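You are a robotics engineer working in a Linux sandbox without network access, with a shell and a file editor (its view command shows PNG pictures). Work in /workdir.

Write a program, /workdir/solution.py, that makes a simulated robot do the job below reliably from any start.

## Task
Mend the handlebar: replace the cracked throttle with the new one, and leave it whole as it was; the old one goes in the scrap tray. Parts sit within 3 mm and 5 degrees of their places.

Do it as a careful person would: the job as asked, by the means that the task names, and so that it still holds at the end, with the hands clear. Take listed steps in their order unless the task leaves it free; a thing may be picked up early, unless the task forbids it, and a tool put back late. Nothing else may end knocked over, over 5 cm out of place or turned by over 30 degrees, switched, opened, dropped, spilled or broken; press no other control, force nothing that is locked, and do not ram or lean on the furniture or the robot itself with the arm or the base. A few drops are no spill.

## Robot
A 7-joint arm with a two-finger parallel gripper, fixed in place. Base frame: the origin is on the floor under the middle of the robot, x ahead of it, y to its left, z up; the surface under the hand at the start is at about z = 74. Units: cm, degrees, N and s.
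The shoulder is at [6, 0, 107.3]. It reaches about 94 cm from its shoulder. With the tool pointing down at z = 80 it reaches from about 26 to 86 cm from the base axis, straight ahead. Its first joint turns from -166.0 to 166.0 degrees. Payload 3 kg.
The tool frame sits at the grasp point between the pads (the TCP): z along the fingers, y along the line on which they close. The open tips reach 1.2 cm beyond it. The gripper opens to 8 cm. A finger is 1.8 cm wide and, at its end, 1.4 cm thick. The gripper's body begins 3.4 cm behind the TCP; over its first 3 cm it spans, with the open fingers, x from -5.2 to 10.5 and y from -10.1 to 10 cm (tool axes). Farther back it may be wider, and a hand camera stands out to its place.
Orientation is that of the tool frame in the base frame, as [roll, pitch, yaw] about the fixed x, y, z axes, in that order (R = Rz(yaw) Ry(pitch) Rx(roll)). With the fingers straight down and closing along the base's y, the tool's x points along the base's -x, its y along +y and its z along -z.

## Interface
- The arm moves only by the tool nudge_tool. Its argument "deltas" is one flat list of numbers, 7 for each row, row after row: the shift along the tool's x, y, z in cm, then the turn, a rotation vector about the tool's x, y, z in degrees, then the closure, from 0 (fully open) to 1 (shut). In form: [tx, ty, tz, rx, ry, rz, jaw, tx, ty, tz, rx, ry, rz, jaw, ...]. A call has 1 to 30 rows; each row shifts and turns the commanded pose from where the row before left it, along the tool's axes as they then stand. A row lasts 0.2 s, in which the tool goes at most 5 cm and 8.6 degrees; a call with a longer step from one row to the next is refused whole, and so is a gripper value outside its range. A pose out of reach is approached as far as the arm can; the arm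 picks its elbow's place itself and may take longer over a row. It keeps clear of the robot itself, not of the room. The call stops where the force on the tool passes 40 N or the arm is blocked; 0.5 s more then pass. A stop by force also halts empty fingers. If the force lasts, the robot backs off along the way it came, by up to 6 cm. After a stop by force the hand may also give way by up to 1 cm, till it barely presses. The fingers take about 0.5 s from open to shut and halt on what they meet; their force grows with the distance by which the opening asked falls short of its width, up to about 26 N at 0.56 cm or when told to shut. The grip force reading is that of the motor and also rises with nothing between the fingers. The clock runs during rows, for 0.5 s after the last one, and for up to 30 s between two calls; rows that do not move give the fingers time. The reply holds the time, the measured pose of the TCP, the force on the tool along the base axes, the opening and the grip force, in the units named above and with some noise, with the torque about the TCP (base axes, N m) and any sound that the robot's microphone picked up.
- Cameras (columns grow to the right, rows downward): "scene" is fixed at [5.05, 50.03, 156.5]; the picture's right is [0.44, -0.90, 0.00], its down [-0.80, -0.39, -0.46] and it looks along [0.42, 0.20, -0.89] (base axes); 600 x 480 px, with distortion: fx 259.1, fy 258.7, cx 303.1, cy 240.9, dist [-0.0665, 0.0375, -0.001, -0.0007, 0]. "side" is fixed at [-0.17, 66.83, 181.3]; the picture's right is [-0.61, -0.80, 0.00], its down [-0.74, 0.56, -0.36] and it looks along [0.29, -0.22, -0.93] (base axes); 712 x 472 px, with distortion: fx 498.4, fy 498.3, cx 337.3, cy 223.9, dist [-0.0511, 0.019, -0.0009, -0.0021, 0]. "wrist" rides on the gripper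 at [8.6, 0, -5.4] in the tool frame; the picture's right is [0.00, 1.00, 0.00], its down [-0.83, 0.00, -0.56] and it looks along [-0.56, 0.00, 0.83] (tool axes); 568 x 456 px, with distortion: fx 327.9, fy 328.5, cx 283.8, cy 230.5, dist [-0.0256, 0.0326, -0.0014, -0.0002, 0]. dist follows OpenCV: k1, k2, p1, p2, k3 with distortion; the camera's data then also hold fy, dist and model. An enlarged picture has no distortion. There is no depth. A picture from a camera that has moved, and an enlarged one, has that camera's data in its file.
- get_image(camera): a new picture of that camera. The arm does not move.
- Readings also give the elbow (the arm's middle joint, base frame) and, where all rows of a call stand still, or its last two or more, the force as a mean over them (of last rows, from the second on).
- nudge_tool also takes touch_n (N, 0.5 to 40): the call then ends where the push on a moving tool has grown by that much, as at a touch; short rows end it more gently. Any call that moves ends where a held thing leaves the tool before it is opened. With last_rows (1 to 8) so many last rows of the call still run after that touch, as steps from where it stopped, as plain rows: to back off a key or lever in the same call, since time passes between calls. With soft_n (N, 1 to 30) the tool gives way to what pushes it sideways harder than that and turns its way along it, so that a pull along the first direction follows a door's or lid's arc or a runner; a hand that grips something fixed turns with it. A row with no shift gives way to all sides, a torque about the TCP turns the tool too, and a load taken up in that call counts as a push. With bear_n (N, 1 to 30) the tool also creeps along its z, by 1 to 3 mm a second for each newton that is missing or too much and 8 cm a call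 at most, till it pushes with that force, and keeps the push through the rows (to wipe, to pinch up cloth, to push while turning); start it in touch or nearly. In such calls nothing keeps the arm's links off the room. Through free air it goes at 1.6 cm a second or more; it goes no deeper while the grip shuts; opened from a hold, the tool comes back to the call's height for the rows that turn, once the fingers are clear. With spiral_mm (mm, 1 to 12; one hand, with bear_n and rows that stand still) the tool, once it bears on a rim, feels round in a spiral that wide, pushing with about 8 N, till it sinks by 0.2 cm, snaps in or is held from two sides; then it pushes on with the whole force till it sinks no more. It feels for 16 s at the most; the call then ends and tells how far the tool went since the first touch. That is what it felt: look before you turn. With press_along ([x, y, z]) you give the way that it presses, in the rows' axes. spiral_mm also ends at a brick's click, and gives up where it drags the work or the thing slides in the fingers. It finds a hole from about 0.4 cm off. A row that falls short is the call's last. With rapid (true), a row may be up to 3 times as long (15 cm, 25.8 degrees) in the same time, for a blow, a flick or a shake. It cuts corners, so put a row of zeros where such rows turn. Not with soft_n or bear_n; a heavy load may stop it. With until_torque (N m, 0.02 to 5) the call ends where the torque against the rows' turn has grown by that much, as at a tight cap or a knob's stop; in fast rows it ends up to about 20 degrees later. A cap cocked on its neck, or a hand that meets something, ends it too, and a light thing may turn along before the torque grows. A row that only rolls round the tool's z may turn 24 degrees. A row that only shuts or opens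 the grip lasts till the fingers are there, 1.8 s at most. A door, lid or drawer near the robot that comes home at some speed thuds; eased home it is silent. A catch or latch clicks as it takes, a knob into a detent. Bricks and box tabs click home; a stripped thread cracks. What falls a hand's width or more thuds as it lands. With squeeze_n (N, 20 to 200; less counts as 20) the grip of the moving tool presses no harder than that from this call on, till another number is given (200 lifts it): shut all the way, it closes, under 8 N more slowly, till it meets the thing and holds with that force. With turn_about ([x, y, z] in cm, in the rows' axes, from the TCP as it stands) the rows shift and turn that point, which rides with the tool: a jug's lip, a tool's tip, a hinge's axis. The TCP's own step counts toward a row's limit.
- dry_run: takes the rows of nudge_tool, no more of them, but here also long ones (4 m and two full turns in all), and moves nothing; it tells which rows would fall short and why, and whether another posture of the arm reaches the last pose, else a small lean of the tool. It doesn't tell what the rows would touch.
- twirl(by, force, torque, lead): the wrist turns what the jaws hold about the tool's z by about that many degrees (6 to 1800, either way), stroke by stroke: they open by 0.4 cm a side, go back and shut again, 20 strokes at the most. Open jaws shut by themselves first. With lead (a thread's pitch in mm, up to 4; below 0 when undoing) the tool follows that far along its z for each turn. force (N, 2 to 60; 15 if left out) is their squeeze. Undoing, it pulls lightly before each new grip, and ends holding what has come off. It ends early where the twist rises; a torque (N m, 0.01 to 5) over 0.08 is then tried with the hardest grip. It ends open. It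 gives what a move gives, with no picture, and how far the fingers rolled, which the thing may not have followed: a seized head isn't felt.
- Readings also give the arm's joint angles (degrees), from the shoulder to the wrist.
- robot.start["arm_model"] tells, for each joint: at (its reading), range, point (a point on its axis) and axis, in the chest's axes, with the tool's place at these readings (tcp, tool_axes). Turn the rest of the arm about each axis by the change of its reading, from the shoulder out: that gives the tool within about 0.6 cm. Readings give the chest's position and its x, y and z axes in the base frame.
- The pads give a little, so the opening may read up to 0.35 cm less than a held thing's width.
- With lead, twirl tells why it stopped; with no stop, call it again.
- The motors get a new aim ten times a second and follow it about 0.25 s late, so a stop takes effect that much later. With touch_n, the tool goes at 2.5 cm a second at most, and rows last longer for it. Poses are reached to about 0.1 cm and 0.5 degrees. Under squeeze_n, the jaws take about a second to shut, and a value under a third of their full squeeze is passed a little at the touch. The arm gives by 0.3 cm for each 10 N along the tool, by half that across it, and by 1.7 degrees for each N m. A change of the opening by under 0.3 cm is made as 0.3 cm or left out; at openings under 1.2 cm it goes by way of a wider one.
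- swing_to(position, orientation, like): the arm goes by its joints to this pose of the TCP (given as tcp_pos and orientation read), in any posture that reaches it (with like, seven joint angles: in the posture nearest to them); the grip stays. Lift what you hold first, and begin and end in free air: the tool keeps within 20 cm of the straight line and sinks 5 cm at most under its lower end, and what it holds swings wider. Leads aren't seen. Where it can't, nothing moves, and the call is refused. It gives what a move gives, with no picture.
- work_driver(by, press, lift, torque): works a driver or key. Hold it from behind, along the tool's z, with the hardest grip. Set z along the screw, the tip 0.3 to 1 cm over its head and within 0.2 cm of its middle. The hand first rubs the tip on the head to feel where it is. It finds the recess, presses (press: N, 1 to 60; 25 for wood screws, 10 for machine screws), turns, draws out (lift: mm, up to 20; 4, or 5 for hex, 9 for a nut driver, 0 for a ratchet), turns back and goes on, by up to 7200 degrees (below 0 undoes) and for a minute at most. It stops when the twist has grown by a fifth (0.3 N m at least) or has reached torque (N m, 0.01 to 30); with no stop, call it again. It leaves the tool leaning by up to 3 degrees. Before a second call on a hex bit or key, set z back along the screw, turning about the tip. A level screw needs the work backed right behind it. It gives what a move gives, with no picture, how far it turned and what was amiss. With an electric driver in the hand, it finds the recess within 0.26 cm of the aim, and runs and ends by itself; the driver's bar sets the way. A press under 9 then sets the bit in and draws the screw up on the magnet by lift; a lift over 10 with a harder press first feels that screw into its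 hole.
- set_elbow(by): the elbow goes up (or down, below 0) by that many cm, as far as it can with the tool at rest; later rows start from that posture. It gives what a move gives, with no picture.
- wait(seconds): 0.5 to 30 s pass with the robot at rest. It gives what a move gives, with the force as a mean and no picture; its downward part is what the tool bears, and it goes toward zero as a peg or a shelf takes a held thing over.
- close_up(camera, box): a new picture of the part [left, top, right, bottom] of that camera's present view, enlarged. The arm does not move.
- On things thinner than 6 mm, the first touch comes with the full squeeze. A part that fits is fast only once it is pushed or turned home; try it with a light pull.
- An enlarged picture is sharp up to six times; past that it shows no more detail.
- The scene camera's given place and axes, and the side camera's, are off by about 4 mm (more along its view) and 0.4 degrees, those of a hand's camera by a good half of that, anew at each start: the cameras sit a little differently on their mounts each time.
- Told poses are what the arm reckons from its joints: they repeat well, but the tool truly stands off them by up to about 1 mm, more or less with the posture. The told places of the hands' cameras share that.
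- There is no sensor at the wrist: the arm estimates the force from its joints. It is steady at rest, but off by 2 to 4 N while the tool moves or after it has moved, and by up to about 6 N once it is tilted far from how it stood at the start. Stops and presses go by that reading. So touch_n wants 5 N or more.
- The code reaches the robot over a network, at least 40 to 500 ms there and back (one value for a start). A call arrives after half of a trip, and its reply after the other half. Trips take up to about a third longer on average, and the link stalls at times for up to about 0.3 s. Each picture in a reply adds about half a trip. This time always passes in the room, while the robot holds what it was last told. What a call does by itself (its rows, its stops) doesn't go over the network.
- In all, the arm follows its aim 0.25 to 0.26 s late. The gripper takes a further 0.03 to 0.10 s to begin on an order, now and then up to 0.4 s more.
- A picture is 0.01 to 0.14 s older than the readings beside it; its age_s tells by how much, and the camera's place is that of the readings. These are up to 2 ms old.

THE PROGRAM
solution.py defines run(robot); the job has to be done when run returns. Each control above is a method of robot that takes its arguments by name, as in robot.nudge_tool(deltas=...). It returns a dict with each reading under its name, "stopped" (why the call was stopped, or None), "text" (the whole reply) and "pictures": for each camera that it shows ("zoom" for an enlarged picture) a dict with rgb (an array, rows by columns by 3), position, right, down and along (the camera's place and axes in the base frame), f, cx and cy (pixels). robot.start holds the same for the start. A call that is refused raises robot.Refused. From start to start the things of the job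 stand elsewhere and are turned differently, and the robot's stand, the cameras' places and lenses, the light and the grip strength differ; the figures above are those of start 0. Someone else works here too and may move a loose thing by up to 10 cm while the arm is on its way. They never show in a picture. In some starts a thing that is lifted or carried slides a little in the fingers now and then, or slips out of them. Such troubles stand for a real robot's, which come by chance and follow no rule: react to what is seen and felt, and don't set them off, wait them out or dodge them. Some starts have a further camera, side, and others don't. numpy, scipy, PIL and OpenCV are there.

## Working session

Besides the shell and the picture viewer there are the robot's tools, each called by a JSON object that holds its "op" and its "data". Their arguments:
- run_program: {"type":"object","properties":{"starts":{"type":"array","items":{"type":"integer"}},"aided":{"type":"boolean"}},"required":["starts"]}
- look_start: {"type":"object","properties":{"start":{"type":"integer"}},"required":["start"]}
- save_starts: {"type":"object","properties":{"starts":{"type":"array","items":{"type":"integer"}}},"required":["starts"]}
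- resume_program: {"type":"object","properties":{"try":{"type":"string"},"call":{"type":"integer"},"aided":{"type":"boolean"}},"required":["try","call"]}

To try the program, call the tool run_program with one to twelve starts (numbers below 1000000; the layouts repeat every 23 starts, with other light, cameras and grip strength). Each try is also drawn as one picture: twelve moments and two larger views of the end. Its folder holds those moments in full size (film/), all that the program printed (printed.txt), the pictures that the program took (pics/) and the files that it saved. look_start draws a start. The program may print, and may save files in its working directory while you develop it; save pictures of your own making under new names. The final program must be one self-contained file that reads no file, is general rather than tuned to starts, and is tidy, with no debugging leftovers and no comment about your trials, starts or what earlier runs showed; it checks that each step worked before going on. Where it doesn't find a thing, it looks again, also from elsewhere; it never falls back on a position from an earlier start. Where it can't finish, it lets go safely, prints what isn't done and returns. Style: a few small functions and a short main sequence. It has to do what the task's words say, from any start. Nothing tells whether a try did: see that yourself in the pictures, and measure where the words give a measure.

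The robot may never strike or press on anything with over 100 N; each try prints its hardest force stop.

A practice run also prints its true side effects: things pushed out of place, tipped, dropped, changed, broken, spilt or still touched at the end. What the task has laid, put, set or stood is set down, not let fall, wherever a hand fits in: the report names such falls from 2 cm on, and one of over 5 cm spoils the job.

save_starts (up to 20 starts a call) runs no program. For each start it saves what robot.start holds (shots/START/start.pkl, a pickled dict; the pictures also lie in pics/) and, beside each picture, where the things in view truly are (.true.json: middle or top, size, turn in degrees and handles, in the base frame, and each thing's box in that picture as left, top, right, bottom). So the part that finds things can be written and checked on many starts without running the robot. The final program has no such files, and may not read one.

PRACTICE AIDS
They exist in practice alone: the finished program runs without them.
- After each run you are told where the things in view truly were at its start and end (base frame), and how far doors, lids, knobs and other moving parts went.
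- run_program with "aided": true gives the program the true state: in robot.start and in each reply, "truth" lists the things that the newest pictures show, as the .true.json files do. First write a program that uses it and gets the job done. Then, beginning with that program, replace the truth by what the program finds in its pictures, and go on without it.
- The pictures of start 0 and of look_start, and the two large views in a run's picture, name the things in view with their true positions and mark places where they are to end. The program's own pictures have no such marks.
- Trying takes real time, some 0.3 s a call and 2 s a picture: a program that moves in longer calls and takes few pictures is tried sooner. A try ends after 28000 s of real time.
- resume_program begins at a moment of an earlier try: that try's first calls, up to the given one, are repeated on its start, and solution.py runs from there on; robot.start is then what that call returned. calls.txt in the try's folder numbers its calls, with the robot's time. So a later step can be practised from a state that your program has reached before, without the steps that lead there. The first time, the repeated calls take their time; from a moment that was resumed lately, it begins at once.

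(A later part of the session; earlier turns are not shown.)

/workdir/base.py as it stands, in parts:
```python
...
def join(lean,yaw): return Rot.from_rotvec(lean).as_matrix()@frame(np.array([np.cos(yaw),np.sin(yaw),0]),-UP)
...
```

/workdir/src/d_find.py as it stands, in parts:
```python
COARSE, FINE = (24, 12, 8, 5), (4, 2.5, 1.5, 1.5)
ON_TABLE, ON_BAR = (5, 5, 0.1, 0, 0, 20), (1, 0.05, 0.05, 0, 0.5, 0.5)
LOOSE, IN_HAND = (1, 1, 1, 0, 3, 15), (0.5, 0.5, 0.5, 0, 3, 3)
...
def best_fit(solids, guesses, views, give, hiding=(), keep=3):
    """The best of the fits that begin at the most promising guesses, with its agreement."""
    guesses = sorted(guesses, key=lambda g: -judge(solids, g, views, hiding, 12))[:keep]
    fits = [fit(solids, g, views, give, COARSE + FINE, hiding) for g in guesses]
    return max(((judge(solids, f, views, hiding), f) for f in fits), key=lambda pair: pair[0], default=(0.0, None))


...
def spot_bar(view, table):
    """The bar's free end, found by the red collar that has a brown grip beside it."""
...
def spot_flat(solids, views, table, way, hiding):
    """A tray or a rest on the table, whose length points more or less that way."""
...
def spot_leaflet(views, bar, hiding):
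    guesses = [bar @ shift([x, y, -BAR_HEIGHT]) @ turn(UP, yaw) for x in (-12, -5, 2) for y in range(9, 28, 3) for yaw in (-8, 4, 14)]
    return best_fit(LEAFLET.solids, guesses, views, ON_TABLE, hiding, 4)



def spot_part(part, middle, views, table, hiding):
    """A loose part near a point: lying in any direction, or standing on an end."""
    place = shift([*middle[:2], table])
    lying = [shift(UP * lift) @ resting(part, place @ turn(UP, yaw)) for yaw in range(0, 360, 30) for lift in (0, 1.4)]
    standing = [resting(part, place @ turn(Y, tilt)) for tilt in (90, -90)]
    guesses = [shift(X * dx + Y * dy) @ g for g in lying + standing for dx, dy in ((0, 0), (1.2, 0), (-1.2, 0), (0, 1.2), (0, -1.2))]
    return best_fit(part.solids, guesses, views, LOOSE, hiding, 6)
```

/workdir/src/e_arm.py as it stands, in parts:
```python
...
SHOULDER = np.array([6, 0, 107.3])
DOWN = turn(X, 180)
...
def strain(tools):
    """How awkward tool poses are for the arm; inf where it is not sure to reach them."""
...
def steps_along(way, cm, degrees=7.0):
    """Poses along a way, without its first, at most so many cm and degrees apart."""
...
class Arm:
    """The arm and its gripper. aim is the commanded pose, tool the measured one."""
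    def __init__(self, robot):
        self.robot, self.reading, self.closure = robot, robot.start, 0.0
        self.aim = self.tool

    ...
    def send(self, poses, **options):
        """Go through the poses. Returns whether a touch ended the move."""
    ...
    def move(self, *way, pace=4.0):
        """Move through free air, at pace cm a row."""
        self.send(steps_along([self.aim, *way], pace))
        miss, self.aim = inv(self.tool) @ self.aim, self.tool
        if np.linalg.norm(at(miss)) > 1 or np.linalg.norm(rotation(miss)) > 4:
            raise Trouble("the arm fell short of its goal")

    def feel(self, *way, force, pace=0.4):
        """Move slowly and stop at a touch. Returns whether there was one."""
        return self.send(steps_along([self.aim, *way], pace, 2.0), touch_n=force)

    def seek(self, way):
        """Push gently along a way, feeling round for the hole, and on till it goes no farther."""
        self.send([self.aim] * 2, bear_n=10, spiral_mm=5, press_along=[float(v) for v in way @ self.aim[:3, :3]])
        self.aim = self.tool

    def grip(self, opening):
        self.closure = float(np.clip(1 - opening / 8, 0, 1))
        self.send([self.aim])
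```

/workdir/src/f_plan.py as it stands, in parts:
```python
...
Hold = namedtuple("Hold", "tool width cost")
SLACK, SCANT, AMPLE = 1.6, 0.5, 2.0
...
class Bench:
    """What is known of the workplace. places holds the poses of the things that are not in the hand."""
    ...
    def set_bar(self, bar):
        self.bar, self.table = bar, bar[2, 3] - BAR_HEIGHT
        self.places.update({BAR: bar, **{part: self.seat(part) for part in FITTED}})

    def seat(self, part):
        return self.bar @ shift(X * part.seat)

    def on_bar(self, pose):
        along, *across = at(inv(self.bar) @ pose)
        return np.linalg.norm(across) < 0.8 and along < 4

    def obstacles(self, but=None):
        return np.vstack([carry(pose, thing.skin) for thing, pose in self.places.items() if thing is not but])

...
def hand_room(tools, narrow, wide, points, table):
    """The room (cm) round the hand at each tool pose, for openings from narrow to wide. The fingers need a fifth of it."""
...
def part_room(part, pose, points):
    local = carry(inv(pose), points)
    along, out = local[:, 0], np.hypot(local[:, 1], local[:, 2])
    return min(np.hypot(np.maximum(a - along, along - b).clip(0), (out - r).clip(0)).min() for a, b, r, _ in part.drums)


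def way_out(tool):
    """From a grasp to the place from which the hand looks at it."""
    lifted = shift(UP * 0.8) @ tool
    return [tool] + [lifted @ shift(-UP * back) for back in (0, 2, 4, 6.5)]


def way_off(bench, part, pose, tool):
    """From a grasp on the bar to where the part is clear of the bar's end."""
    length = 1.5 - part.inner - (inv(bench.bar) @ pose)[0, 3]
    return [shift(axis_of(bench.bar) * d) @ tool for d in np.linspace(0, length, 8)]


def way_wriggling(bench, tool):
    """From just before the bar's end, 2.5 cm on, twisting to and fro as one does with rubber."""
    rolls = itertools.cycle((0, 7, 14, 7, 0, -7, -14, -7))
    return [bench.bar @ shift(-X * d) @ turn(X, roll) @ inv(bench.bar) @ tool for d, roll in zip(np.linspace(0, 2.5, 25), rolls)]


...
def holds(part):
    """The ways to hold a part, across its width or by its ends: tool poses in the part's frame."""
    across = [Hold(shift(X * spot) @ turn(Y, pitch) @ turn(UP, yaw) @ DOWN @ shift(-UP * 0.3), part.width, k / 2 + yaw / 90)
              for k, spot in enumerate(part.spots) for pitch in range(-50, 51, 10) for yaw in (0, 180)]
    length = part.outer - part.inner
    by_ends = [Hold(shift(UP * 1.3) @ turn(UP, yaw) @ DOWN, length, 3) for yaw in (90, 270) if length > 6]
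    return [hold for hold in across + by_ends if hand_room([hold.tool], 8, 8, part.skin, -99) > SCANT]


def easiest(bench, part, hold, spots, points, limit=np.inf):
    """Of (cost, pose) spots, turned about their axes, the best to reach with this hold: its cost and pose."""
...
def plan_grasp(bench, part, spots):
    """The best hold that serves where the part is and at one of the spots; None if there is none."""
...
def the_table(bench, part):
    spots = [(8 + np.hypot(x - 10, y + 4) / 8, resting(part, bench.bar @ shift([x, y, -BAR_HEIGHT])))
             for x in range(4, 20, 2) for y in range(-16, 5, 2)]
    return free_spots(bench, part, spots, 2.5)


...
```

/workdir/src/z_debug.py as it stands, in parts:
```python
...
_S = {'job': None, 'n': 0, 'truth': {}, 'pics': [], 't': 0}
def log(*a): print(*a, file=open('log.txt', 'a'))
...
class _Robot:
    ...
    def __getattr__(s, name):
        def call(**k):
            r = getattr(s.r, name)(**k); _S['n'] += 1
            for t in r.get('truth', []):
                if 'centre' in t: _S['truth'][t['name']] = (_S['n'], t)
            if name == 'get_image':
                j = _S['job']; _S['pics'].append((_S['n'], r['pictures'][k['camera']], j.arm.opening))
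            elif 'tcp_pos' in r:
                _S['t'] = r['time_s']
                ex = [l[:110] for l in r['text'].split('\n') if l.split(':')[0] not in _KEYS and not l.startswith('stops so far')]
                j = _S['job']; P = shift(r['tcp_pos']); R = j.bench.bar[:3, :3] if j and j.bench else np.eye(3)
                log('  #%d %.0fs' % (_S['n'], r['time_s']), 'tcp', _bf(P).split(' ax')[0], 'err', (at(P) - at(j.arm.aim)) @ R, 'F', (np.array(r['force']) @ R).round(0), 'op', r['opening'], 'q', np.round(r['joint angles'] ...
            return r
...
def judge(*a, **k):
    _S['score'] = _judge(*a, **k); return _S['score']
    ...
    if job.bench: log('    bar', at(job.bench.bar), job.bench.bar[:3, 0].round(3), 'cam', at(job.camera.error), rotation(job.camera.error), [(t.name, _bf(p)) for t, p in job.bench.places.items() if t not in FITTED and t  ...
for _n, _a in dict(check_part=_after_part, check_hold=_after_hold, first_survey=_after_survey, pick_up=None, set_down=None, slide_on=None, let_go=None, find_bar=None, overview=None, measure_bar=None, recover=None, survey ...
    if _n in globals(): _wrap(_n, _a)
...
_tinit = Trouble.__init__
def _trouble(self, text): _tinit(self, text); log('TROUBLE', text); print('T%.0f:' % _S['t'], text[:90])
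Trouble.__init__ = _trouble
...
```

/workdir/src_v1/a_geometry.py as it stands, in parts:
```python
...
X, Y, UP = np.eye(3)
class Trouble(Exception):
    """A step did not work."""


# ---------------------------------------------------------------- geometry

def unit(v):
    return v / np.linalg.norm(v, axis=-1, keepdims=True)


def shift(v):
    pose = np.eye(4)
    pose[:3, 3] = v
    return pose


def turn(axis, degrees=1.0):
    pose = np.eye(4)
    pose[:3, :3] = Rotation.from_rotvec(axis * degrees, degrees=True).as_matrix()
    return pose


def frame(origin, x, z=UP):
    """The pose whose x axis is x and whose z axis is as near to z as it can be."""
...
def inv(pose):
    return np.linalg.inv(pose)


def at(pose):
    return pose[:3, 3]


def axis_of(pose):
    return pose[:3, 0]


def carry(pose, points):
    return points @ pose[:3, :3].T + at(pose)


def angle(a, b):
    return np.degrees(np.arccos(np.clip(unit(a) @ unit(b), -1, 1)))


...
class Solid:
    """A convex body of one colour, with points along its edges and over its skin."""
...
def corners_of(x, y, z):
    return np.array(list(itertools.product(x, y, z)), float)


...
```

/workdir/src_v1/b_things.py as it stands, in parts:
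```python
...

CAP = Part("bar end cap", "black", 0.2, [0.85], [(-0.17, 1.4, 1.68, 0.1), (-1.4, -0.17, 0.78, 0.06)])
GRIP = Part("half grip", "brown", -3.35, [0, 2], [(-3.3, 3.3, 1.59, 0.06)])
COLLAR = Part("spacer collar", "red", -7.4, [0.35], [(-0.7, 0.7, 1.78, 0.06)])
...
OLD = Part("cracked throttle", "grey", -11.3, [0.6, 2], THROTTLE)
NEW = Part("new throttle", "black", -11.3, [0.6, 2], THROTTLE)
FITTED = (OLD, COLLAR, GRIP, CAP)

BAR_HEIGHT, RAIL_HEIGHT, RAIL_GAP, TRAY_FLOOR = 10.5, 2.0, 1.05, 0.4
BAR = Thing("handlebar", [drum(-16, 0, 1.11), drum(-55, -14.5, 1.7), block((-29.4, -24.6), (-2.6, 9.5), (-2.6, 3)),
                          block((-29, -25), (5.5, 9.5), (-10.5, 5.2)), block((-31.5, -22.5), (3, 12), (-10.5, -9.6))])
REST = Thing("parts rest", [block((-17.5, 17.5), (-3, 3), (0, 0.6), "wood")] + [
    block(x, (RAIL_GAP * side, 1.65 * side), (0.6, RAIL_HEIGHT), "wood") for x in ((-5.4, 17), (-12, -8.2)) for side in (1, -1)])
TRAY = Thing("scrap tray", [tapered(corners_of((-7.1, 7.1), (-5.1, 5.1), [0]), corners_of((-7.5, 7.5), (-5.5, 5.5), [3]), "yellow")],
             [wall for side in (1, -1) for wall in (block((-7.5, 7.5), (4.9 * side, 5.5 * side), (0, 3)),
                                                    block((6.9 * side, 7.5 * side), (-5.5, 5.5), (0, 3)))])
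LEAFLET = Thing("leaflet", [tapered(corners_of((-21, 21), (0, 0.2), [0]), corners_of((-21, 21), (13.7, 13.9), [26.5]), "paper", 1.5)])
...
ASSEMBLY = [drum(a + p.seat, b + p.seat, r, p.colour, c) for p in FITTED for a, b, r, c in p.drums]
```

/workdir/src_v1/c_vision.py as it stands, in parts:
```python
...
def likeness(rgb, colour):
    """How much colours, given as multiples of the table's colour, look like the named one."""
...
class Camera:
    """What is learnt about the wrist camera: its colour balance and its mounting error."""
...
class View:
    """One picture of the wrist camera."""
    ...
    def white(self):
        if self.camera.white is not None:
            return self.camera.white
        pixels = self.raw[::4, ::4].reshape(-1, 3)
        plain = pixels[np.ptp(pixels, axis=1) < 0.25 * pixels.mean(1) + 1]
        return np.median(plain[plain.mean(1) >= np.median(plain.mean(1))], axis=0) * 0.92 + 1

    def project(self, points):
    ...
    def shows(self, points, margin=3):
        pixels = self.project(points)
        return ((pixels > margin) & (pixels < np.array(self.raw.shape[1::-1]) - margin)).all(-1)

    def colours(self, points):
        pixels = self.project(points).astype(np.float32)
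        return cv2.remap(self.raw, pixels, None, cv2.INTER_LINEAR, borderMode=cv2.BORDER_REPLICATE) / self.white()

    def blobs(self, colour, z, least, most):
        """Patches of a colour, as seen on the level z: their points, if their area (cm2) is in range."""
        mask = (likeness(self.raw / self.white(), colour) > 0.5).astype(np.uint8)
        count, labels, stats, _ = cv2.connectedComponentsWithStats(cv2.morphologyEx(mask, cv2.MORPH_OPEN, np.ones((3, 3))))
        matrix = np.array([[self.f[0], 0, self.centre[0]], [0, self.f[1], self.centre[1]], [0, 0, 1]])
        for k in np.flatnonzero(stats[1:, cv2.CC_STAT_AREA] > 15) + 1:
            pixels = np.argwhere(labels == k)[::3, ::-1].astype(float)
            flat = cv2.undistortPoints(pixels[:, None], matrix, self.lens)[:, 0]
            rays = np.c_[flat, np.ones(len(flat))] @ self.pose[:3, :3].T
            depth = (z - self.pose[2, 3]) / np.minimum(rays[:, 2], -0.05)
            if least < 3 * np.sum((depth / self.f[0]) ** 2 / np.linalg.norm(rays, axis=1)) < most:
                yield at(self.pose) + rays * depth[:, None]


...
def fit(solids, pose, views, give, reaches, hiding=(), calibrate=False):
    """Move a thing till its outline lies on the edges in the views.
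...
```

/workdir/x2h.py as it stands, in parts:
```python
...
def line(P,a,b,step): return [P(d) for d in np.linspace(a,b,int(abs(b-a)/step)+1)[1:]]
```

```bash
cd /workdir && python3 - <<'E'
def sub(f,a,b):
    s=open(f).read(); assert s.count(a)==1,(f,a,s.count(a)); open(f,'w').write(s.replace(a,b))
# things
sub('src/b_things.py','"black", 0.2, [0.85],','"black", 0.2, [0.85, 0.3],')
sub('src/b_things.py','FITTED = (OLD, COLLAR, GRIP, CAP)\n','FITTED = (OLD, COLLAR, GRIP, CAP)\nPARTS = (NEW, *FITTED)\n')
# vision
sub('src/c_vision.py','''    def blobs(self, colour, z, least, most):
        """Patches of a colour, as seen on the level z: their points, if their area (cm2) is in range."""
        mask = (likeness(self.raw / self.white(), colour) > 0.5).astype(np.uint8)
''','''    def blobs(self, colour, z, least, most, known=()):
        """Patches of a colour off the known things, as seen on the level z: their points, if their area (cm2) is in range."""
        mask = (likeness(self.raw / self.white(), colour) > 0.5).astype(np.uint8)
        for solids, pose in [*self.fingers, *known]:
            for solid in solids:
                points = carry(pose, solid.skin)
                pixels = self.project(points[self.shows(points, -30)]).astype(np.int32)
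                if len(pixels):
                    cv2.fillConvexPoly(mask, cv2.convexHull(pixels), 0)
''')
sub('src/d_find.py','''


def spot_part(''','''

def spot_part(''')
open('src/d_find.py','a').write('''

def spot_on_bar(part, bench, views, hiding):
    guesses = [bench.bar @ shift(X * x) for x in np.arange(part.seat, 1.5, 0.7)]
    return best_fit(part.solids, guesses, views, ON_BAR, hiding)


def leads(part, bench, views, hiding):
    """Poses at which the views may show a part, the likeliest first."""
    known = [(thing.solids, pose) for thing, pose in bench.places.items() if thing not in (part, REST, TRAY)]
    area, middles = 2 * part.radius * (part.outer - part.inner), []
    for view in views:
        for blob in view.blobs(part.colour, bench.table + 2, area / 4, 3 * area + 10, known):
            if all(np.linalg.norm(blob.mean(0) - middle) > 2 for middle in middles):
                middles.append(blob.mean(0))
    middles.sort(key=lambda middle: np.linalg.norm(middle - at(bench.places[part])))
    found = [best_fit(part.solids, [bench.places[part]], views, LOOSE, hiding), spot_on_bar(part, bench, views, hiding)]
    found += [spot_part(part, middle, views, bench.table, hiding) for middle in middles[:8]]
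    return [pose for score, pose in sorted(found, key=lambda pair: -pair[0]) if score > 0.3 and bench.has_room_for(part, pose)]
''')
# arm
sub('src/e_arm.py','''        self.robot, self.reading, self.closure = robot, robot.start, 0.0
''','''        self.robot, self.reading, self.closure = robot, robot.start, 0.0
''')
sub('src/e_arm.py','''    def grip(self, opening):
        self.closure = float(np.clip(1 - opening / 8, 0, 1))
        self.send([self.aim])
''','''    def grip(self, opening, rows=1):
        self.closure = float(np.clip(1 - opening / 8, 0, 1))
        self.reading = self.robot.nudge_tool(deltas=([0.0] * 6 + [self.closure]) * rows)

    def heard(self, *sounds):
        return any(sound in line for line in self.reading["text"].splitlines() if line.startswith("heard") for sound in sounds)
''')
# plan
sub('src/f_plan.py','''    def obstacles(self, but=None):''','''    def in_tray(self, pose):
        return (np.abs(at(inv(self.places[TRAY]) @ pose)) < [6.2, 4.2, 4]).all()

    def has_room_for(self, part, pose):
        """Whether a part can be there: above the table and not within another part."""
        others = [part_room(other, self.places[other], at(pose)[None]) for other in PARTS if other is not part and other in self.places]
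        return min(others) > 0 and carry(pose, part.skin)[:, 2].min() > self.table - 0.7

    def obstacles(self, but=None):''')
sub('src/f_plan.py','''    across = [Hold(shift(X * spot) @ turn(Y, pitch) @ turn(UP, yaw) @ DOWN @ shift(-UP * 0.3), part.width, k / 2 + yaw / 90)
              for k, spot in enumerate(part.spots) for pitch in range(-50, 51, 10) for yaw in (0, 180)]
    length = part.outer - part.inner
    by_ends = [Hold(shift(UP * 1.3) @ turn(UP, yaw) @ DOWN, length, 3) for yaw in (90, 270) if length > 6]
''','''    slants = [(pitch, 0.3) for pitch in range(-50, 51, 10)] + [(-50, 0.8), (50, 0.8)]
    across = [Hold(shift(X * spot) @ turn(Y, pitch) @ turn(UP, yaw) @ DOWN @ shift(-UP * shy), part.width, k / 2 + yaw / 90 + 6 * (shy - 0.3))
              for k, spot in enumerate(part.spots) for pitch, shy in slants for yaw in (0, 180)]
    by_ends = [Hold(shift(UP * min(1.3, part.radius - 0.8)) @ turn(UP, yaw) @ DOWN, part.outer - part.inner, 3) for yaw in (90, 270)]
''')
open('src/f_plan.py','a').write('''

Goal = namedtuple("Goal", "words spots holds_at")
OFF_THE_BAR = Goal("off the bar", the_rest, lambda bench, part, pose: not bench.on_bar(pose) and not bench.in_tray(pose))
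IN_THE_TRAY = Goal("in the scrap tray", the_tray, lambda bench, part, pose: bench.in_tray(pose))
IN_ITS_SEAT = Goal("in its seat", its_seat, lambda bench, part, pose: np.linalg.norm(at(pose) - at(bench.seat(part))) < 0.3)
''')
E
cat > src/g_look.py <<'E'


# --------------------------------------------------------- looking around

TABLE = 74.0
SURE = 0.5


class Job:
    """The robot and what it knows. part is what it holds, hold is how."""

    def __init__(self, robot):
        self.robot, self.arm = robot, Arm(robot)
        self.camera = Camera(robot.start["pictures"]["wrist"], self.arm.tool)
        self.bench = self.part = self.hold = None

    def look(self):
        return View(self.robot.get_image(camera="wrist")["pictures"]["wrist"], self.camera, self.arm.opening)

    def held_pose(self):
        return self.arm.tool @ inv(self.hold.tool)

    def hiding(self, but=None):
        held = [(self.part.solids, self.held_pose())] if self.part not in (None, but) else []
        return self.bench.hiding(but) + held

    def room(self, tools):
        """The least room that the hand and what it holds have at these poses."""
        points, opening = self.bench.obstacles(), self.arm.opening
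        room = hand_room(tools, opening, opening, points, self.bench.table).min()
        if self.part:
            room = min(room, *(2 * part_room(self.part, tool @ inv(self.hold.tool), points) for tool in tools))
        return room


def travel(job, goal):
    """Go to a pose by the lowest way that is clear."""
    start = job.arm.aim
    need = min(job.room([start]), job.room([goal])) - 0.2
    for height in (0, 14, 18, 23, 30):
        way = [shift(UP * max(0, job.bench.table + height - pose[2, 3])) @ pose for pose in (start, goal)] + [goal]
        if job.room([start] + steps_along([start, *way], 1.5)) > max(need, SCANT / 2):
            return job.arm.move(*way, pace=2.5 if job.part else 4.0)
    raise Trouble("there is no clear way for the hand")


def viewpoint(job, target, back, distance, tilt):
    """The tool pose whose camera looks at a target from the side back, tilted from straight down."""
    along = -UP * np.cos(np.radians(tilt)) - unit(back) * np.sin(np.radians(tilt))
    return frame(target - distance * along, np.cross(back, UP), along) @ inv(job.camera.mount)


def looks(job, poses, most=9):
    """Pictures from those of the poses that the hand can reach."""
    views = []
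    for pose in poses:
        if len(views) < most and np.isfinite(strain(pose)) and job.room([pose]) > 1.5:
            travel(job, pose)
            views.append(job.look())
    return views


def find_bar(job):
    """Sweep the camera over the table till the bar is in sight."""
    here = np.degrees(np.arctan2(job.arm.tool[1, 3], job.arm.tool[0, 3] - SHOULDER[0]))
    job.arm.move(shift(UP * (TABLE + 38 - job.arm.aim[2, 3])) @ job.arm.aim)
    for reach in (38, 50):
        for azimuth in sorted(range(-75, 76, 25), key=lambda a: (a % 50, abs(a - here))):
            job.arm.move(shift([SHOULDER[0], 0, TABLE + 38]) @ turn(UP, azimuth) @ shift(X * reach) @ turn(Y, 180))
            score, bar = spot_bar(job.look(), TABLE)
            if score > SURE:
                return bar
    raise Trouble("the handlebar is not to be seen")


def outlooks(job):
    """Sets of pictures of the table from above: round the bar's end first, then farther afield."""
    bar = job.bench.bar
    out, away = bar[:3, 0], bar[:3, 1]
    yield looks(job, [bar @ shift([-14, -12, 24]) @ turn(UP, -90) @ DOWN,
                      viewpoint(job, carry(bar, [2, -12, -10]), -away, 42, 15),
                      viewpoint(job, carry(bar, [-8, -8, -10]), out, 42, 34)])
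    for x, y in ((-5, 2), (20, -5), (-30, -8), (-5, -25), (20, 15), (45, -5), (-55, -8)):
        views = looks(job, [viewpoint(job, carry(bar, [x, y, -10]), back, 38, 25) for back in (-away, out, out - away, away)], 2)
        if views:
            yield views


def measure_bar(job):
    """Find the bar exactly, and with it the camera's mounting error, from close views all round."""
    bench = job.bench
    out, away = bench.bar[:3, 0], bench.bar[:3, 1]
    sides = ((out, 34), (out + away, 30), (out - away, 55), (-away, 55), (-away - out, 20))
    views = looks(job, [viewpoint(job, carry(bench.bar, -6 * X), back, 20, tilt) for back, tilt in sides])
    bench.set_bar(fit(ASSEMBLY, bench.bar, views, (2, 2, 2, 0, 5, 5), (12, 8, 5) + FINE, calibrate=True))
    if judge(ASSEMBLY, bench.bar, views) < SURE:
        raise Trouble("the handlebar does not look as it should")


def find_furniture(job, views):
    """Note where the views show the leaflet, the rest and the tray. Returns those that they show."""
    bench, hiding = job.bench, job.hiding()
    found = {thing: spot_flat(thing.solids, views, bench.table, axis_of(bench.places.get(thing, bench.bar)), hiding) for thing in (REST, TRAY)}
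    found[LEAFLET] = spot_leaflet(views, bench.bar, hiding)
    found = {thing: pose for thing, (score, pose) in found.items() if score > SURE}
    bench.places.update(found)
    return set(found)


def find_part(job, part, views):
    """Follow up what the views show of a part with closer looks. Returns whether it was found."""
    bench, hiding = job.bench, job.hiding(part)
    out, away = bench.bar[:3, 0], bench.bar[:3, 1]
    for lead in leads(part, bench, views, hiding)[:3]:
        sides = itertools.product((22, 30), ((out, 30), (-away, 35), (out - away, 45), (out + away, 25), (-away - out, 25)))
        close = looks(job, [viewpoint(job, at(lead), back, distance, tilt) for distance, (back, tilt) in sides], 2)
        if close:
            score, pose = spot_on_bar(part, bench, close, hiding) if bench.on_bar(lead) else spot_part(part, at(lead), close, bench.table, hiding)
            if score > SURE and bench.has_room_for(part, pose):
                bench.places[part] = pose
                return True
    return False


def survey(job, wanted):
    """Find out afresh where the loose things are. The search goes on till the wanted part is found."""
    bench, views = job.bench, outlooks(job)
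    first = next(views)
    find_furniture(job, first)
    for part in PARTS:
        if part is not wanted and judge(part.solids, bench.places[part], first, job.hiding(part), 3.5) < SURE:
            find_part(job, part, first)
    if not any(find_part(job, wanted, some) for some in itertools.chain([first], views)):
        raise Lost(f"the {wanted.name} is nowhere to be seen")


def first_survey(job):
    """Find the bar, learn the camera's ways on it, and find the rest and the tray."""
    job.bench = bench = Bench(find_bar(job))
    views = outlooks(job)
    first = next(views)
    table = carry(bench.bar, corners_of(range(-10, 25, 2), range(-20, 6, 2), [-BAR_HEIGHT]))
    job.camera.white = np.median(first[1].colours(table[None])[0], axis=0) * first[1].white()
    bench.set_bar(fit(ASSEMBLY, bench.bar, first, (2, 2, 2, 0, 0, 5), COARSE[1:] + FINE))
    find_furniture(job, first)
    measure_bar(job)
    for some in itertools.chain([first], views):
        find_furniture(job, some)
        if REST in bench.places and TRAY in bench.places:
            bench.places[NEW] = bench.places[REST] @ shift(CRADLE)
            return
    raise Trouble("the parts rest and the scrap tray are not both to be seen")
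E
rm src/g_job.py; cat > src/h_job.py <<'E'


# ----------------------------------------------------- handling the parts

def check_part(job, part, within):
    """Look whether a part is where it is thought to be, and note its place more exactly."""
    bench, view = job.bench, job.look()
    before = bench.places[part]
    pose = fit(part.solids, before, [view], ON_BAR if bench.on_bar(before) else LOOSE, COARSE[1:] + FINE, job.hiding(part))
    if judge(part.solids, pose, [view], job.hiding(part)) < SURE:
        raise Trouble(f"the {part.name} is not where it was")
    bench.places[part] = pose
    if differ(pose, before, within):
        raise Trouble(f"the {part.name} has moved")


def differ(a, b, cm):
    return np.linalg.norm(at(a) - at(b)) > cm or angle(axis_of(a), axis_of(b)) > 12 * cm


def is_squashed(job):
    return job.part is GRIP and job.arm.opening < job.hold.width - 0.15


def squashed(part, hold, opening):
    """The shape of a soft part in the fingers: narrower between them and wider across."""
    closing = hold.tool[:3, 1]
    across = np.cross(X, closing)
    stretch = np.eye(3) + (opening / hold.width - 1) * (np.outer(closing, closing) - np.outer(across, across) / 2)
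    return [Solid(solid.corners @ stretch, solid.colour, 0.3) for solid in part.solids]


def check_opening(job):
    if not -(0.6 if job.part is GRIP else 0.24) < job.arm.opening - job.hold.width < 0.3:
        raise Trouble(f"the fingers have no firm hold of the {job.part.name}")


def check_hold(job):
    """Look how the part sits in the fingers. Returns whether it has slid in them."""
    check_opening(job)
    part, view, tool, before = job.part, job.look(), job.arm.tool, job.held_pose()
    solids = squashed(part, job.hold, job.arm.opening) if is_squashed(job) else part.solids
    slid = [tool @ shift([x, 0, z]) @ turn(Y, a) @ inv(job.hold.tool) for x in (-1, 0, 1) for z in (0, 0.6) for a in range(-30, 31, 10)]
    score, pose = best_fit(solids, [before], [view], IN_HAND, job.hiding(part))
    if score < 0.7:
        score, pose = max((score + 0.1, pose), best_fit(solids, slid, [view], IN_HAND, job.hiding(part)), key=lambda pair: pair[0])
    if score < SURE + 0.1:
        raise Trouble(f"the {part.name} is not seen in the fingers")
    job.hold = job.hold._replace(tool=inv(pose) @ tool)
    return differ(pose, before, 0.45)


def close_gently(arm, width):
    """Hold the rubber grip so lightly that it stays nearly round."""
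    for _ in range(4):
        arm.grip(width + 0.15)
        arm.grip(width - 0.55)
        arm.grip(width - 0.55, rows=3)
        if arm.opening > width - 0.55:
            return


def pick_up(job, part, goal):
    """Take a part, with a hold that suits the goal if there is one."""
    arm, bench = job.arm, job.bench
    hold = plan_grasp(bench, part, goal.spots(bench, part)) or plan_grasp(bench, part, the_table(bench, part))
    if hold is None:
        raise Trouble(f"the hand cannot get at the {part.name}")
    arm.grip(hold.width + SLACK)
    travel(job, way_out(bench.places[part] @ hold.tool)[-1])
    check_part(job, part, within=1.0)
    pose = bench.places[part]
    way = way_out(pose @ hold.tool)
    arm.move(way[-1], way[-2], pace=2)
    if arm.feel(way[1], way[0], force=8):
        raise Trouble(f"the hand met something on its way to the {part.name}")
    if part is GRIP and not bench.on_bar(pose):
        close_gently(arm, hold.width)
    else:
        arm.grip(0)
    job.part, job.hold = part, hold
    del bench.places[part]
    check_opening(job)
    if bench.on_bar(pose):
        arm.move(way_off(bench, part, pose, arm.aim)[-1], pace=0.6)
    else:
        arm.move(*way_out(arm.aim), pace=1)
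    check_opening(job)


def let_go(job):
    """Open the fingers and draw back."""
    job.bench.places[job.part], job.part = job.held_pose(), None
    job.arm.grip(max(job.arm.opening, job.hold.width) + SLACK)
    job.arm.move(*way_out(job.arm.aim), pace=1.5)


def set_down(job, pose):
    way = way_out(pose @ job.hold.tool)
    job.arm.move(way[-1], way[2], pace=1.5)
    touched = job.arm.feel(way[1], force=8) or job.arm.feel(shift(-UP * 0.8) @ way[0], force=5, pace=0.2)
    if not touched or differ(job.held_pose(), pose, 0.6):
        raise Trouble(f"the {job.part.name} has not come to rest where it should")


def slide_on(job, pose):
    """Thread the part on to the bar, or the cap into it, and push it home."""
    arm, bench, part = job.arm, job.bench, job.part
    out = axis_of(bench.bar)

    def short():
        return (at(job.held_pose()) - at(pose)) @ out

    before = way_off(bench, part, pose, pose @ job.hold.tool)[-1]
    arm.move(before, pace=1)
    arm.move(shift(-out) @ before, pace=0.5)
    start = short()
    if part is GRIP:
        arm.send(way_wriggling(bench, shift(-0.2 * out) @ arm.aim))
    else:
        arm.seek(-out)
    if short() > start - 1 or is_squashed(job):
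        raise Trouble(f"the {part.name} has missed the bar")
    if part is CAP:
        if not arm.heard("snap", "click"):
            arm.feel(shift((-2 - short()) * out) @ arm.aim, force=30, pace=0.15)
            if not arm.heard("snap", "click"):
                raise Trouble("the cap has not snapped in")
        return
    arm.grip(0)
    if short() > 0.6:
        arm.feel(shift((0.4 - short()) * out) @ arm.aim, force=15, pace=0.5)
    if not arm.feel(shift((-1.2 - short()) * out) @ arm.aim, force=10, pace=0.15):
        arm.move(arm.tool)


def destination(job, goal):
    """The best pose for the held part: at the goal if this hold allows it, else on the table for another hold."""
    bench, part = job.bench, job.part
    for spots in (goal.spots, the_table):
        _, pose = easiest(bench, part, job.hold, spots(bench, part), bench.obstacles())
        if pose is not None:
            return pose
    raise Trouble(f"there is no place for the {part.name}")


def put(job, goal):
    """Carry the held part to its destination, leave it there and see that it has stayed."""
    bench, part = job.bench, job.part
    for _ in range(4):
        pose = destination(job, goal)
        tool = pose @ job.hold.tool
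        travel(job, way_off(bench, part, pose, tool)[-1] if bench.on_bar(pose) else way_out(tool)[-1])
        if not check_hold(job):
            (slide_on if bench.on_bar(pose) else set_down)(job, pose)
            let_go(job)
            return check_part(job, part, within=1.5)
    raise Trouble(f"the {part.name} keeps sliding in the fingers")


def lay_down(job):
    """Lower a badly held part till it touches the nearest clear bit of table."""
    arm, bench = job.arm, job.bench
    points = bench.obstacles()
    low = points[points[:, 2] < bench.table + 13, :2]
    spots = carry(bench.bar, corners_of(range(0, 20, 2), range(-16, 5, 2), [-BAR_HEIGHT]))
    for spot in sorted(spots, key=lambda s: np.linalg.norm(s - at(arm.aim)) - 5 * min(6, np.linalg.norm(low - s[:2], axis=1).min())):
        above, down = (shift(spot + UP * height - at(arm.aim)) @ arm.aim for height in (9, 1.6))
        if np.isfinite(strain(down)) and hand_room(steps_along([above, down], 2), 0, job.hold.width + SLACK, points, -99).min() > SCANT:
            travel(job, above)
            arm.feel(down, force=6, pace=0.3)
            return


def get_clear(job):
    """After a step that failed: empty the hand without dropping anything, and draw back."""
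    arm, bench, part = job.arm, job.bench, job.part
    arm.aim = arm.tool
    if part is None:
        return arm.move(*way_out(arm.aim), pace=1.5)
    pose = job.held_pose()
    threaded = bench.on_bar(pose) and (inv(bench.bar) @ pose)[0, 3] < -0.3
    if arm.opening > 0.8 and not threaded:
        arm.move(way_off(bench, part, pose, arm.aim)[-1] if bench.on_bar(pose) else way_out(arm.aim)[-1], pace=0.6)
        lay_down(job)
    let_go(job)


# ----------------------------------------------------------------- the job

STEPS = [(CAP, OFF_THE_BAR), (GRIP, OFF_THE_BAR), (COLLAR, OFF_THE_BAR), (OLD, IN_THE_TRAY),
         (NEW, IN_ITS_SEAT), (COLLAR, IN_ITS_SEAT), (GRIP, IN_ITS_SEAT), (CAP, IN_ITS_SEAT)]


def bring(job, part, goal, sure=True):
    """Get a part to its goal. After a mishap the hand is emptied and everything is looked for afresh."""
    for _ in range(10):
        try:
            if not sure:
                get_clear(job)
                survey(job, part)
                sure = True
            if goal.holds_at(job.bench, part, job.bench.places[part]):
                return
            pick_up(job, part, goal)
            put(job, goal)
        except Trouble as trouble:
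            print("Going over it again:", trouble)
            sure = False
    raise Lost(f"the {part.name} could not be put {goal.words}")


def run(robot):
    job, steps = Job(robot), list(STEPS)
    try:
        first_survey(job)
        while steps:
            bring(job, *steps[0])
            steps.pop(0)
        bring(job, OLD, IN_THE_TRAY, sure=False)
    except (Trouble, Lost) as reason:
        print("Stopped:", reason)
        print("Not done:", "; ".join(f"{part.name} {goal.words}" for part, goal in steps))
        if job.part:
            get_clear(job)
E
python3 - <<'E'
def sub(f,a,b):
    s=open(f).read(); assert s.count(a)==1,(f,a,s.count(a)); open(f,'w').write(s.replace(a,b))
sub('/workdir/src/a_geometry.py','''    """A step did not work."""
''','''    """A step did not work."""


class Lost(Exception):
    """The job cannot be finished."""
''')
sub('/workdir/src/b_things.py','''BAR_HEIGHT, RAIL_HEIGHT, RAIL_GAP, TRAY_FLOOR = 10.5, 2.0, 1.05, 0.4
''','''BAR_HEIGHT, RAIL_HEIGHT, RAIL_GAP, TRAY_FLOOR = 10.5, 2.0, 1.05, 0.4
CRADLE = [-11.3, 0, 3.3]
''')
f='/workdir/src/z_debug.py'
sub(f,"find_bar=None, overview=None, measure_bar=None, recover=None, survey=_after_survey, search=None","find_bar=None, measure_bar=None, get_clear=None, lay_down=None, survey=_after_survey, find_part=_after_part")
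sub(f,"log('TROUBLE', text); print('T%.0f:' % _S['t'], text[:90])","log('TROUBLE', text)")
sub(f,'''                if 'centre' in t: _S['truth'][t['name']] = (_S['n'], t)
''','''                if 'centre' in t:
                    j = _S['job']; old = _S['truth'].get(t['name']); _S['truth'][t['name']] = (_S['n'], t)
                    if j.part and j.part.name == t['name']: _S['truth'][t['name']] = (_S['n'], {**t, 'held': 1}); log('      true in tool', carry(inv(j.arm.tool), np.array(t['centre'])), t.get('yaw'), t.get('tilt')) if name == 'get_image' else 0
                    elif old and not old[1].get('held') and np.linalg.norm(np.subtract(t['centre'], old[1]['centre'])) > 0.8 and j.bench:
                        log('      MOVED', t['name'], 'between', old[0], _S['n'], carry(inv(j.bench.bar), np.array([old[1]['centre'], t['centre']])).tolist().__repr__()[:0], carry(inv(j.bench.bar), np.array(old[1]['centre'])), carry(inv(j.bench.bar), np.array(t['centre'])), old[1].get('yaw'), t.get('yaw'), t.get('tilt'))
''')
E
./mk.sh
```

```text
1164 solution.py
```

{"op": "run_program", "data": {"starts": [4,6,7,8], "aided": true}}

```text
start 4: the program ran to its end; ended at 458 s after 230 calls; force stops 0; side effects: none; picture: runs/026_start4/film.png
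truly, at the start (base frame, cm): new throttle middle [51.5, -41.4, 77.3], turned -122.0 degrees; spacer collar middle [54.8, -53.6, 84.5], turned -45.0 degrees; half grip middle [51.9, -56.4, 84.5], turned 45.0 degrees; bar end cap middle [49.4, -58.9, 84.5], turned 45.0 degrees; cracked throttle middle [57.5, -50.8, 84.5], turned -135.0 degrees; scrap tray top [60.2, -26.2, 74.4], turned -135.0 degrees; scrap tray middle [60.2, -26.2, 75.5], turned -135.0 degrees
truly, at the end (base frame, cm): new throttle middle [57.6, -50.8, 84.5], turned 135.0 degrees; spacer collar middle [54.8, -53.5, 84.5], turned -45.0 degrees; half grip middle [52.0, -56.4, 84.5], turned 135.0 degrees; bar end cap middle [49.4, -58.9, 84.5], turned -45.0 degrees; cracked throttle middle [59.5, -26.4, 76.5], turned 18.0 degrees; scrap tray top [60.2, -26.2, 74.4], turned -135.0 degrees; scrap tray middle [60.2, -26.2, 75.5], turned -135.0 degrees; parts rest middle [45.7, -51.0, 75.0], turned -123.0 degrees

start 6: the program ran to its end; ended at 337 s after 194 calls; force stops 0; side effects: none; picture: runs/026_start6/film.png
truly, at the start (base frame, cm): new throttle middle [36.7, 46.2, 77.3], turned -29.0 degrees; spacer collar middle [46.5, 47.7, 84.5], turned 45.0 degrees; half grip middle [49.3, 44.9, 84.5], turned 135.0 degrees; bar end cap middle [51.8, 42.3, 84.5], turned 135.0 degrees; cracked throttle middle [43.7, 50.5, 84.5], turned -45.0 degrees; scrap tray top [19.2, 53.1, 74.4], turned -45.0 degrees; scrap tray middle [19.2, 53.1, 75.5], turned -45.0 degrees; parts rest middle [46.5, 40.7, 75.0], turned -29.0 degrees
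truly, at the end (base frame, cm): new throttle middle [43.7, 50.5, 84.5], turned -135.0 degrees; spacer collar middle [46.5, 47.7, 84.5], turned -135.0 degrees; half grip middle [49.3, 44.9, 84.5], turned 45.0 degrees; bar end cap middle [51.8, 42.3, 84.5], turned -135.0 degrees; cracked throttle middle [19.0, 52.4, 76.5], turned 62.0 degrees; scrap tray top [19.2, 53.1, 74.4], turned -45.0 degrees; scrap tray middle [19.2, 53.1, 75.5], turned -45.0 degrees; parts rest middle [46.5, 40.6, 75.0], turned -30.0 degrees

start 7: the program ran to its end; ended at 367 s after 190 calls; force stops 0; side effects: none; picture: runs/026_start7/film.png
truly, at the start (base frame, cm): new throttle middle [46.9, 44.9, 77.3], turned -46.0 degrees; spacer collar middle [57.1, 44.2, 84.5], turned 45.0 degrees; half grip middle [59.9, 41.3, 84.5], turned 135.0 degrees; bar end cap middle [62.5, 38.8, 84.5], turned 135.0 degrees; cracked throttle middle [54.3, 46.9, 84.5], turned -45.0 degrees; scrap tray top [29.8, 49.6, 74.4], turned -45.0 degrees; scrap tray middle [29.8, 49.6, 75.5], turned -45.0 degrees; parts rest middle [54.8, 36.8, 75.0], turned -46.0 degrees
truly, at the end (base frame, cm): new throttle middle [54.3, 47.0, 84.5], turned -135.0 degrees; spacer collar middle [57.1, 44.2, 84.5], turned -135.0 degrees; half grip middle [59.9, 41.3, 84.5], turned 45.0 degrees; bar end cap middle [62.5, 38.8, 84.5], turned 45.0 degrees; cracked throttle middle [30.4, 49.1, 76.5], turned 132.0 degrees; scrap tray top [29.8, 49.6, 74.4], turned -45.0 degrees; scrap tray middle [29.8, 49.6, 75.5], turned -45.0 degrees; parts rest middle [54.7, 36.9, 75.0], turned -46.0 degrees

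start 8: the program ran to its end; ended at 419 s after 183 calls; force stops 0; side effects: none; picture: runs/026_start8/film.png
truly, at the start (base frame, cm): new throttle middle [37.9, 35.7, 77.3], turned -40.0 degrees; spacer collar middle [57.1, 44.2, 84.5], turned 45.0 degrees; half grip middle [59.9, 41.3, 84.5], turned 135.0 degrees; bar end cap middle [62.5, 38.8, 84.5], turned 135.0 degrees; cracked throttle middle [54.3, 46.9, 84.5], turned -45.0 degrees; scrap tray top [47.9, 49.6, 74.4], turned -48.0 degrees; parts rest middle [46.6, 28.5, 75.0], turned -40.0 degrees
truly, at the end (base frame, cm): new throttle middle [54.3, 47.0, 84.5], turned -135.0 degrees; spacer collar middle [57.1, 44.2, 84.5], turned -135.0 degrees; half grip middle [59.9, 41.3, 84.5], turned -135.0 degrees; bar end cap middle [62.5, 38.8, 84.5], turned -135.0 degrees; cracked throttle middle [51.2, 48.7, 76.5], turned 171.0 degrees; scrap tray top [47.9, 49.6, 74.4], turned -48.0 degrees; scrap tray middle [47.9, 49.6, 75.5], turned -48.0 degrees; parts rest middle [46.7, 28.6, 75.0], turned -40.0 degrees; leaflet middle [79.8, 60.5, 87.3], turned -48.0 degrees
Going over it again: the cracked throttle is not where it was
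```

```bash
cd /workdir && grep -v '^  #\|^check_\|^let_go' runs/026_start4/log.txt | sed 's/ax\[[^]]*\] score/score/; s/ax \[/ax[/' | cut -c1-170 | tail -n +5; grep -h MOVED runs/026*/log.txt
```

```text
pick_up bar end cap 
    seen bar end cap [0.15 0.07 0.02] score 0.98 truth err [ 0.03  0.14 -0.32]
      true in tool [-0.89  0.08 -0.12] 149.0 90
    held bar end cap in tool [-0.66 -0.02  0.02] ax[ 1.    0.   -0.01] at [12.   -5.04  0.33] score 0.97 truth err [ 0.2   0.15 -0.14]
set_down 
    seen bar end cap [11.84 -5.04 -7.05] score 0.84 truth err [ 0.1   0.08 -0.22]
pick_up half grip 
    seen half grip [-3.36  0.03 -0.01] score 0.80 truth err [ 0.06  0.11 -0.34]
      true in tool [-0.04  0.03 -0.11] 148.0 90
    held half grip in tool [ 0.06 -0.08  0.18] ax[ 1. -0. -0.] at [ 6.51 -6.35  0.06] score 0.92 truth err [ 0.08  0.13 -0.29]
set_down 
    seen half grip [ 6.6  -6.27 -7.14] score 0.91 truth err [ 0.16  0.07 -0.19]
pick_up spacer collar 
    seen spacer collar [-7.38 -0.02 -0.  ] score 0.94 truth err [ 0.07  0.   -0.32]
      true in tool [-0.36  0.04 -0.05] -133.0 90
    held spacer collar in tool [-0.22 -0.02  0.18] ax[ 1. -0. -0.] at [17.97 -9.99 -1.25] score 0.85 truth err [ 0.14  0.06 -0.23]
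set_down 
    seen spacer collar [ 17.93 -10.25  -8.65] score 1.00 truth err [ 0.09  0.08 -0.33]
pick_up cracked throttle 
    seen cracked throttle [-11.34  -0.02   0.  ] score 0.89 truth err [ 0.07  0.01 -0.31]
      true in tool [-0.57  0.01 -0.08] -86.0 90
    held cracked throttle in tool [-0.58 -0.02  0.27] ax[ 1.   -0.01 -0.01] at [-30.31 -15.76  -0.58] score 0.72 truth err [-0.    0.03 -0.35]
set_down 
    seen cracked throttle [-29.77 -15.96  -7.86] score 0.67 truth err [ 0.17  0.04 -0.13]
pick_up new throttle 
    seen new throttle [-13.68 -10.9   -7.16] score 0.83 truth err [ 0.01  0.09 -0.27]
      true in tool [-0.8   0.06 -0.27] 135.0 90
    held new throttle in tool [-0.79 -0.05 -0.  ] ax[ 0.99  0.01 -0.17] at [4.53 0.05 0.32] score 1.00 truth err [-0.04  0.17 -0.23]
      true in tool [-0.82 -0.04 -0.18] 139.0 89
    held new throttle in tool [-0.78 -0.07  0.02] ax[ 0.99  0.01 -0.16] at [ 4.72 -0.04  0.06] score 1.00 truth err [ 0.01  0.08 -0.19]
slide_on 
    seen new throttle [-11.4    0.04   0.05] score 0.73 truth err [ 0.01  0.07 -0.27]
pick_up spacer collar 
    seen spacer collar [ 17.94 -10.3   -8.65] score 1.00 truth err [ 0.09  0.03 -0.33]
      true in tool [-0.44 -0.01 -0.07] -45.0 90
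    held spacer collar in tool [-0.29 -0.06  0.15] ax[ 1.   -0.01  0.  ] at [ 2.25 -0.01  0.13] score 0.88 truth err [ 0.15  0.04 -0.22]
slide_on 
    seen spacer collar [-7.4  -0.01  0.04] score 0.92 truth err [ 0.13  0.08 -0.28]
pick_up half grip 
    seen half grip [ 6.53 -6.15 -7.12] score 0.92 truth err [ 0.09  0.04 -0.17]
      true in tool [0.   0.   0.06] 86.0 92
    held half grip in tool [ 0.04 -0.03  0.31] ax[1.   0.01 0.03] at [4.82 0.05 0.02] score 0.86 truth err [ 0.04  0.1  -0.23]
slide_on 
    seen half grip [-3.31  0.01  0.18] score 0.77 truth err [ 0.19  0.02 -0.15]
pick_up bar end cap 
    seen bar end cap [11.77 -4.95 -7.07] score 0.86 truth err [ 0.02  0.03 -0.23]
      true in tool [-0.82 -0.02 -0.02] 8.0 93
    held bar end cap in tool [-0.64 -0.02  0.17] ax[ 1.  0. -0.] at [ 3.13 -0.01  0.05] score 0.50 truth err [ 0.18  0.05 -0.19]
slide_on 
    seen bar end cap [0.24 0.04 0.18] score 0.98 truth err [ 0.12  0.11 -0.16]
get_clear
survey cracked throttle
find_part cracked throttle 
    seen cracked throttle [-29.77 -15.96  -7.86] score 0.17 truth err [ 0.17  0.04 -0.13]
find_part cracked throttle 
    seen cracked throttle [-29.77 -15.96  -7.86] score 0.29 truth err [ 0.17  0.04 -0.13]
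find_part cracked throttle 
    seen cracked throttle [-29.77 -15.96  -7.86] score 0.18 truth err [ 0.17  0.04 -0.13]
find_part cracked throttle 
    seen cracked throttle [-29.77 -15.96  -7.86] score 0.00 truth err [ 0.17  0.04 -0.13]
find_part cracked throttle 
    seen cracked throttle [-29.79 -15.96  -8.06] score 0.44 truth err [ 0.15  0.04 -0.33]
    bar [ 49.53 -58.87  84.16] [-0.71 -0.7  -0.  ] cam [ 0.01 -0.4  -0.37] [0.17 0.   0.01] [('parts rest', '[ -2.61  -8.22 -10.54] ax[0.98 0.21 0.  ]'), ('scrap tray', '
```

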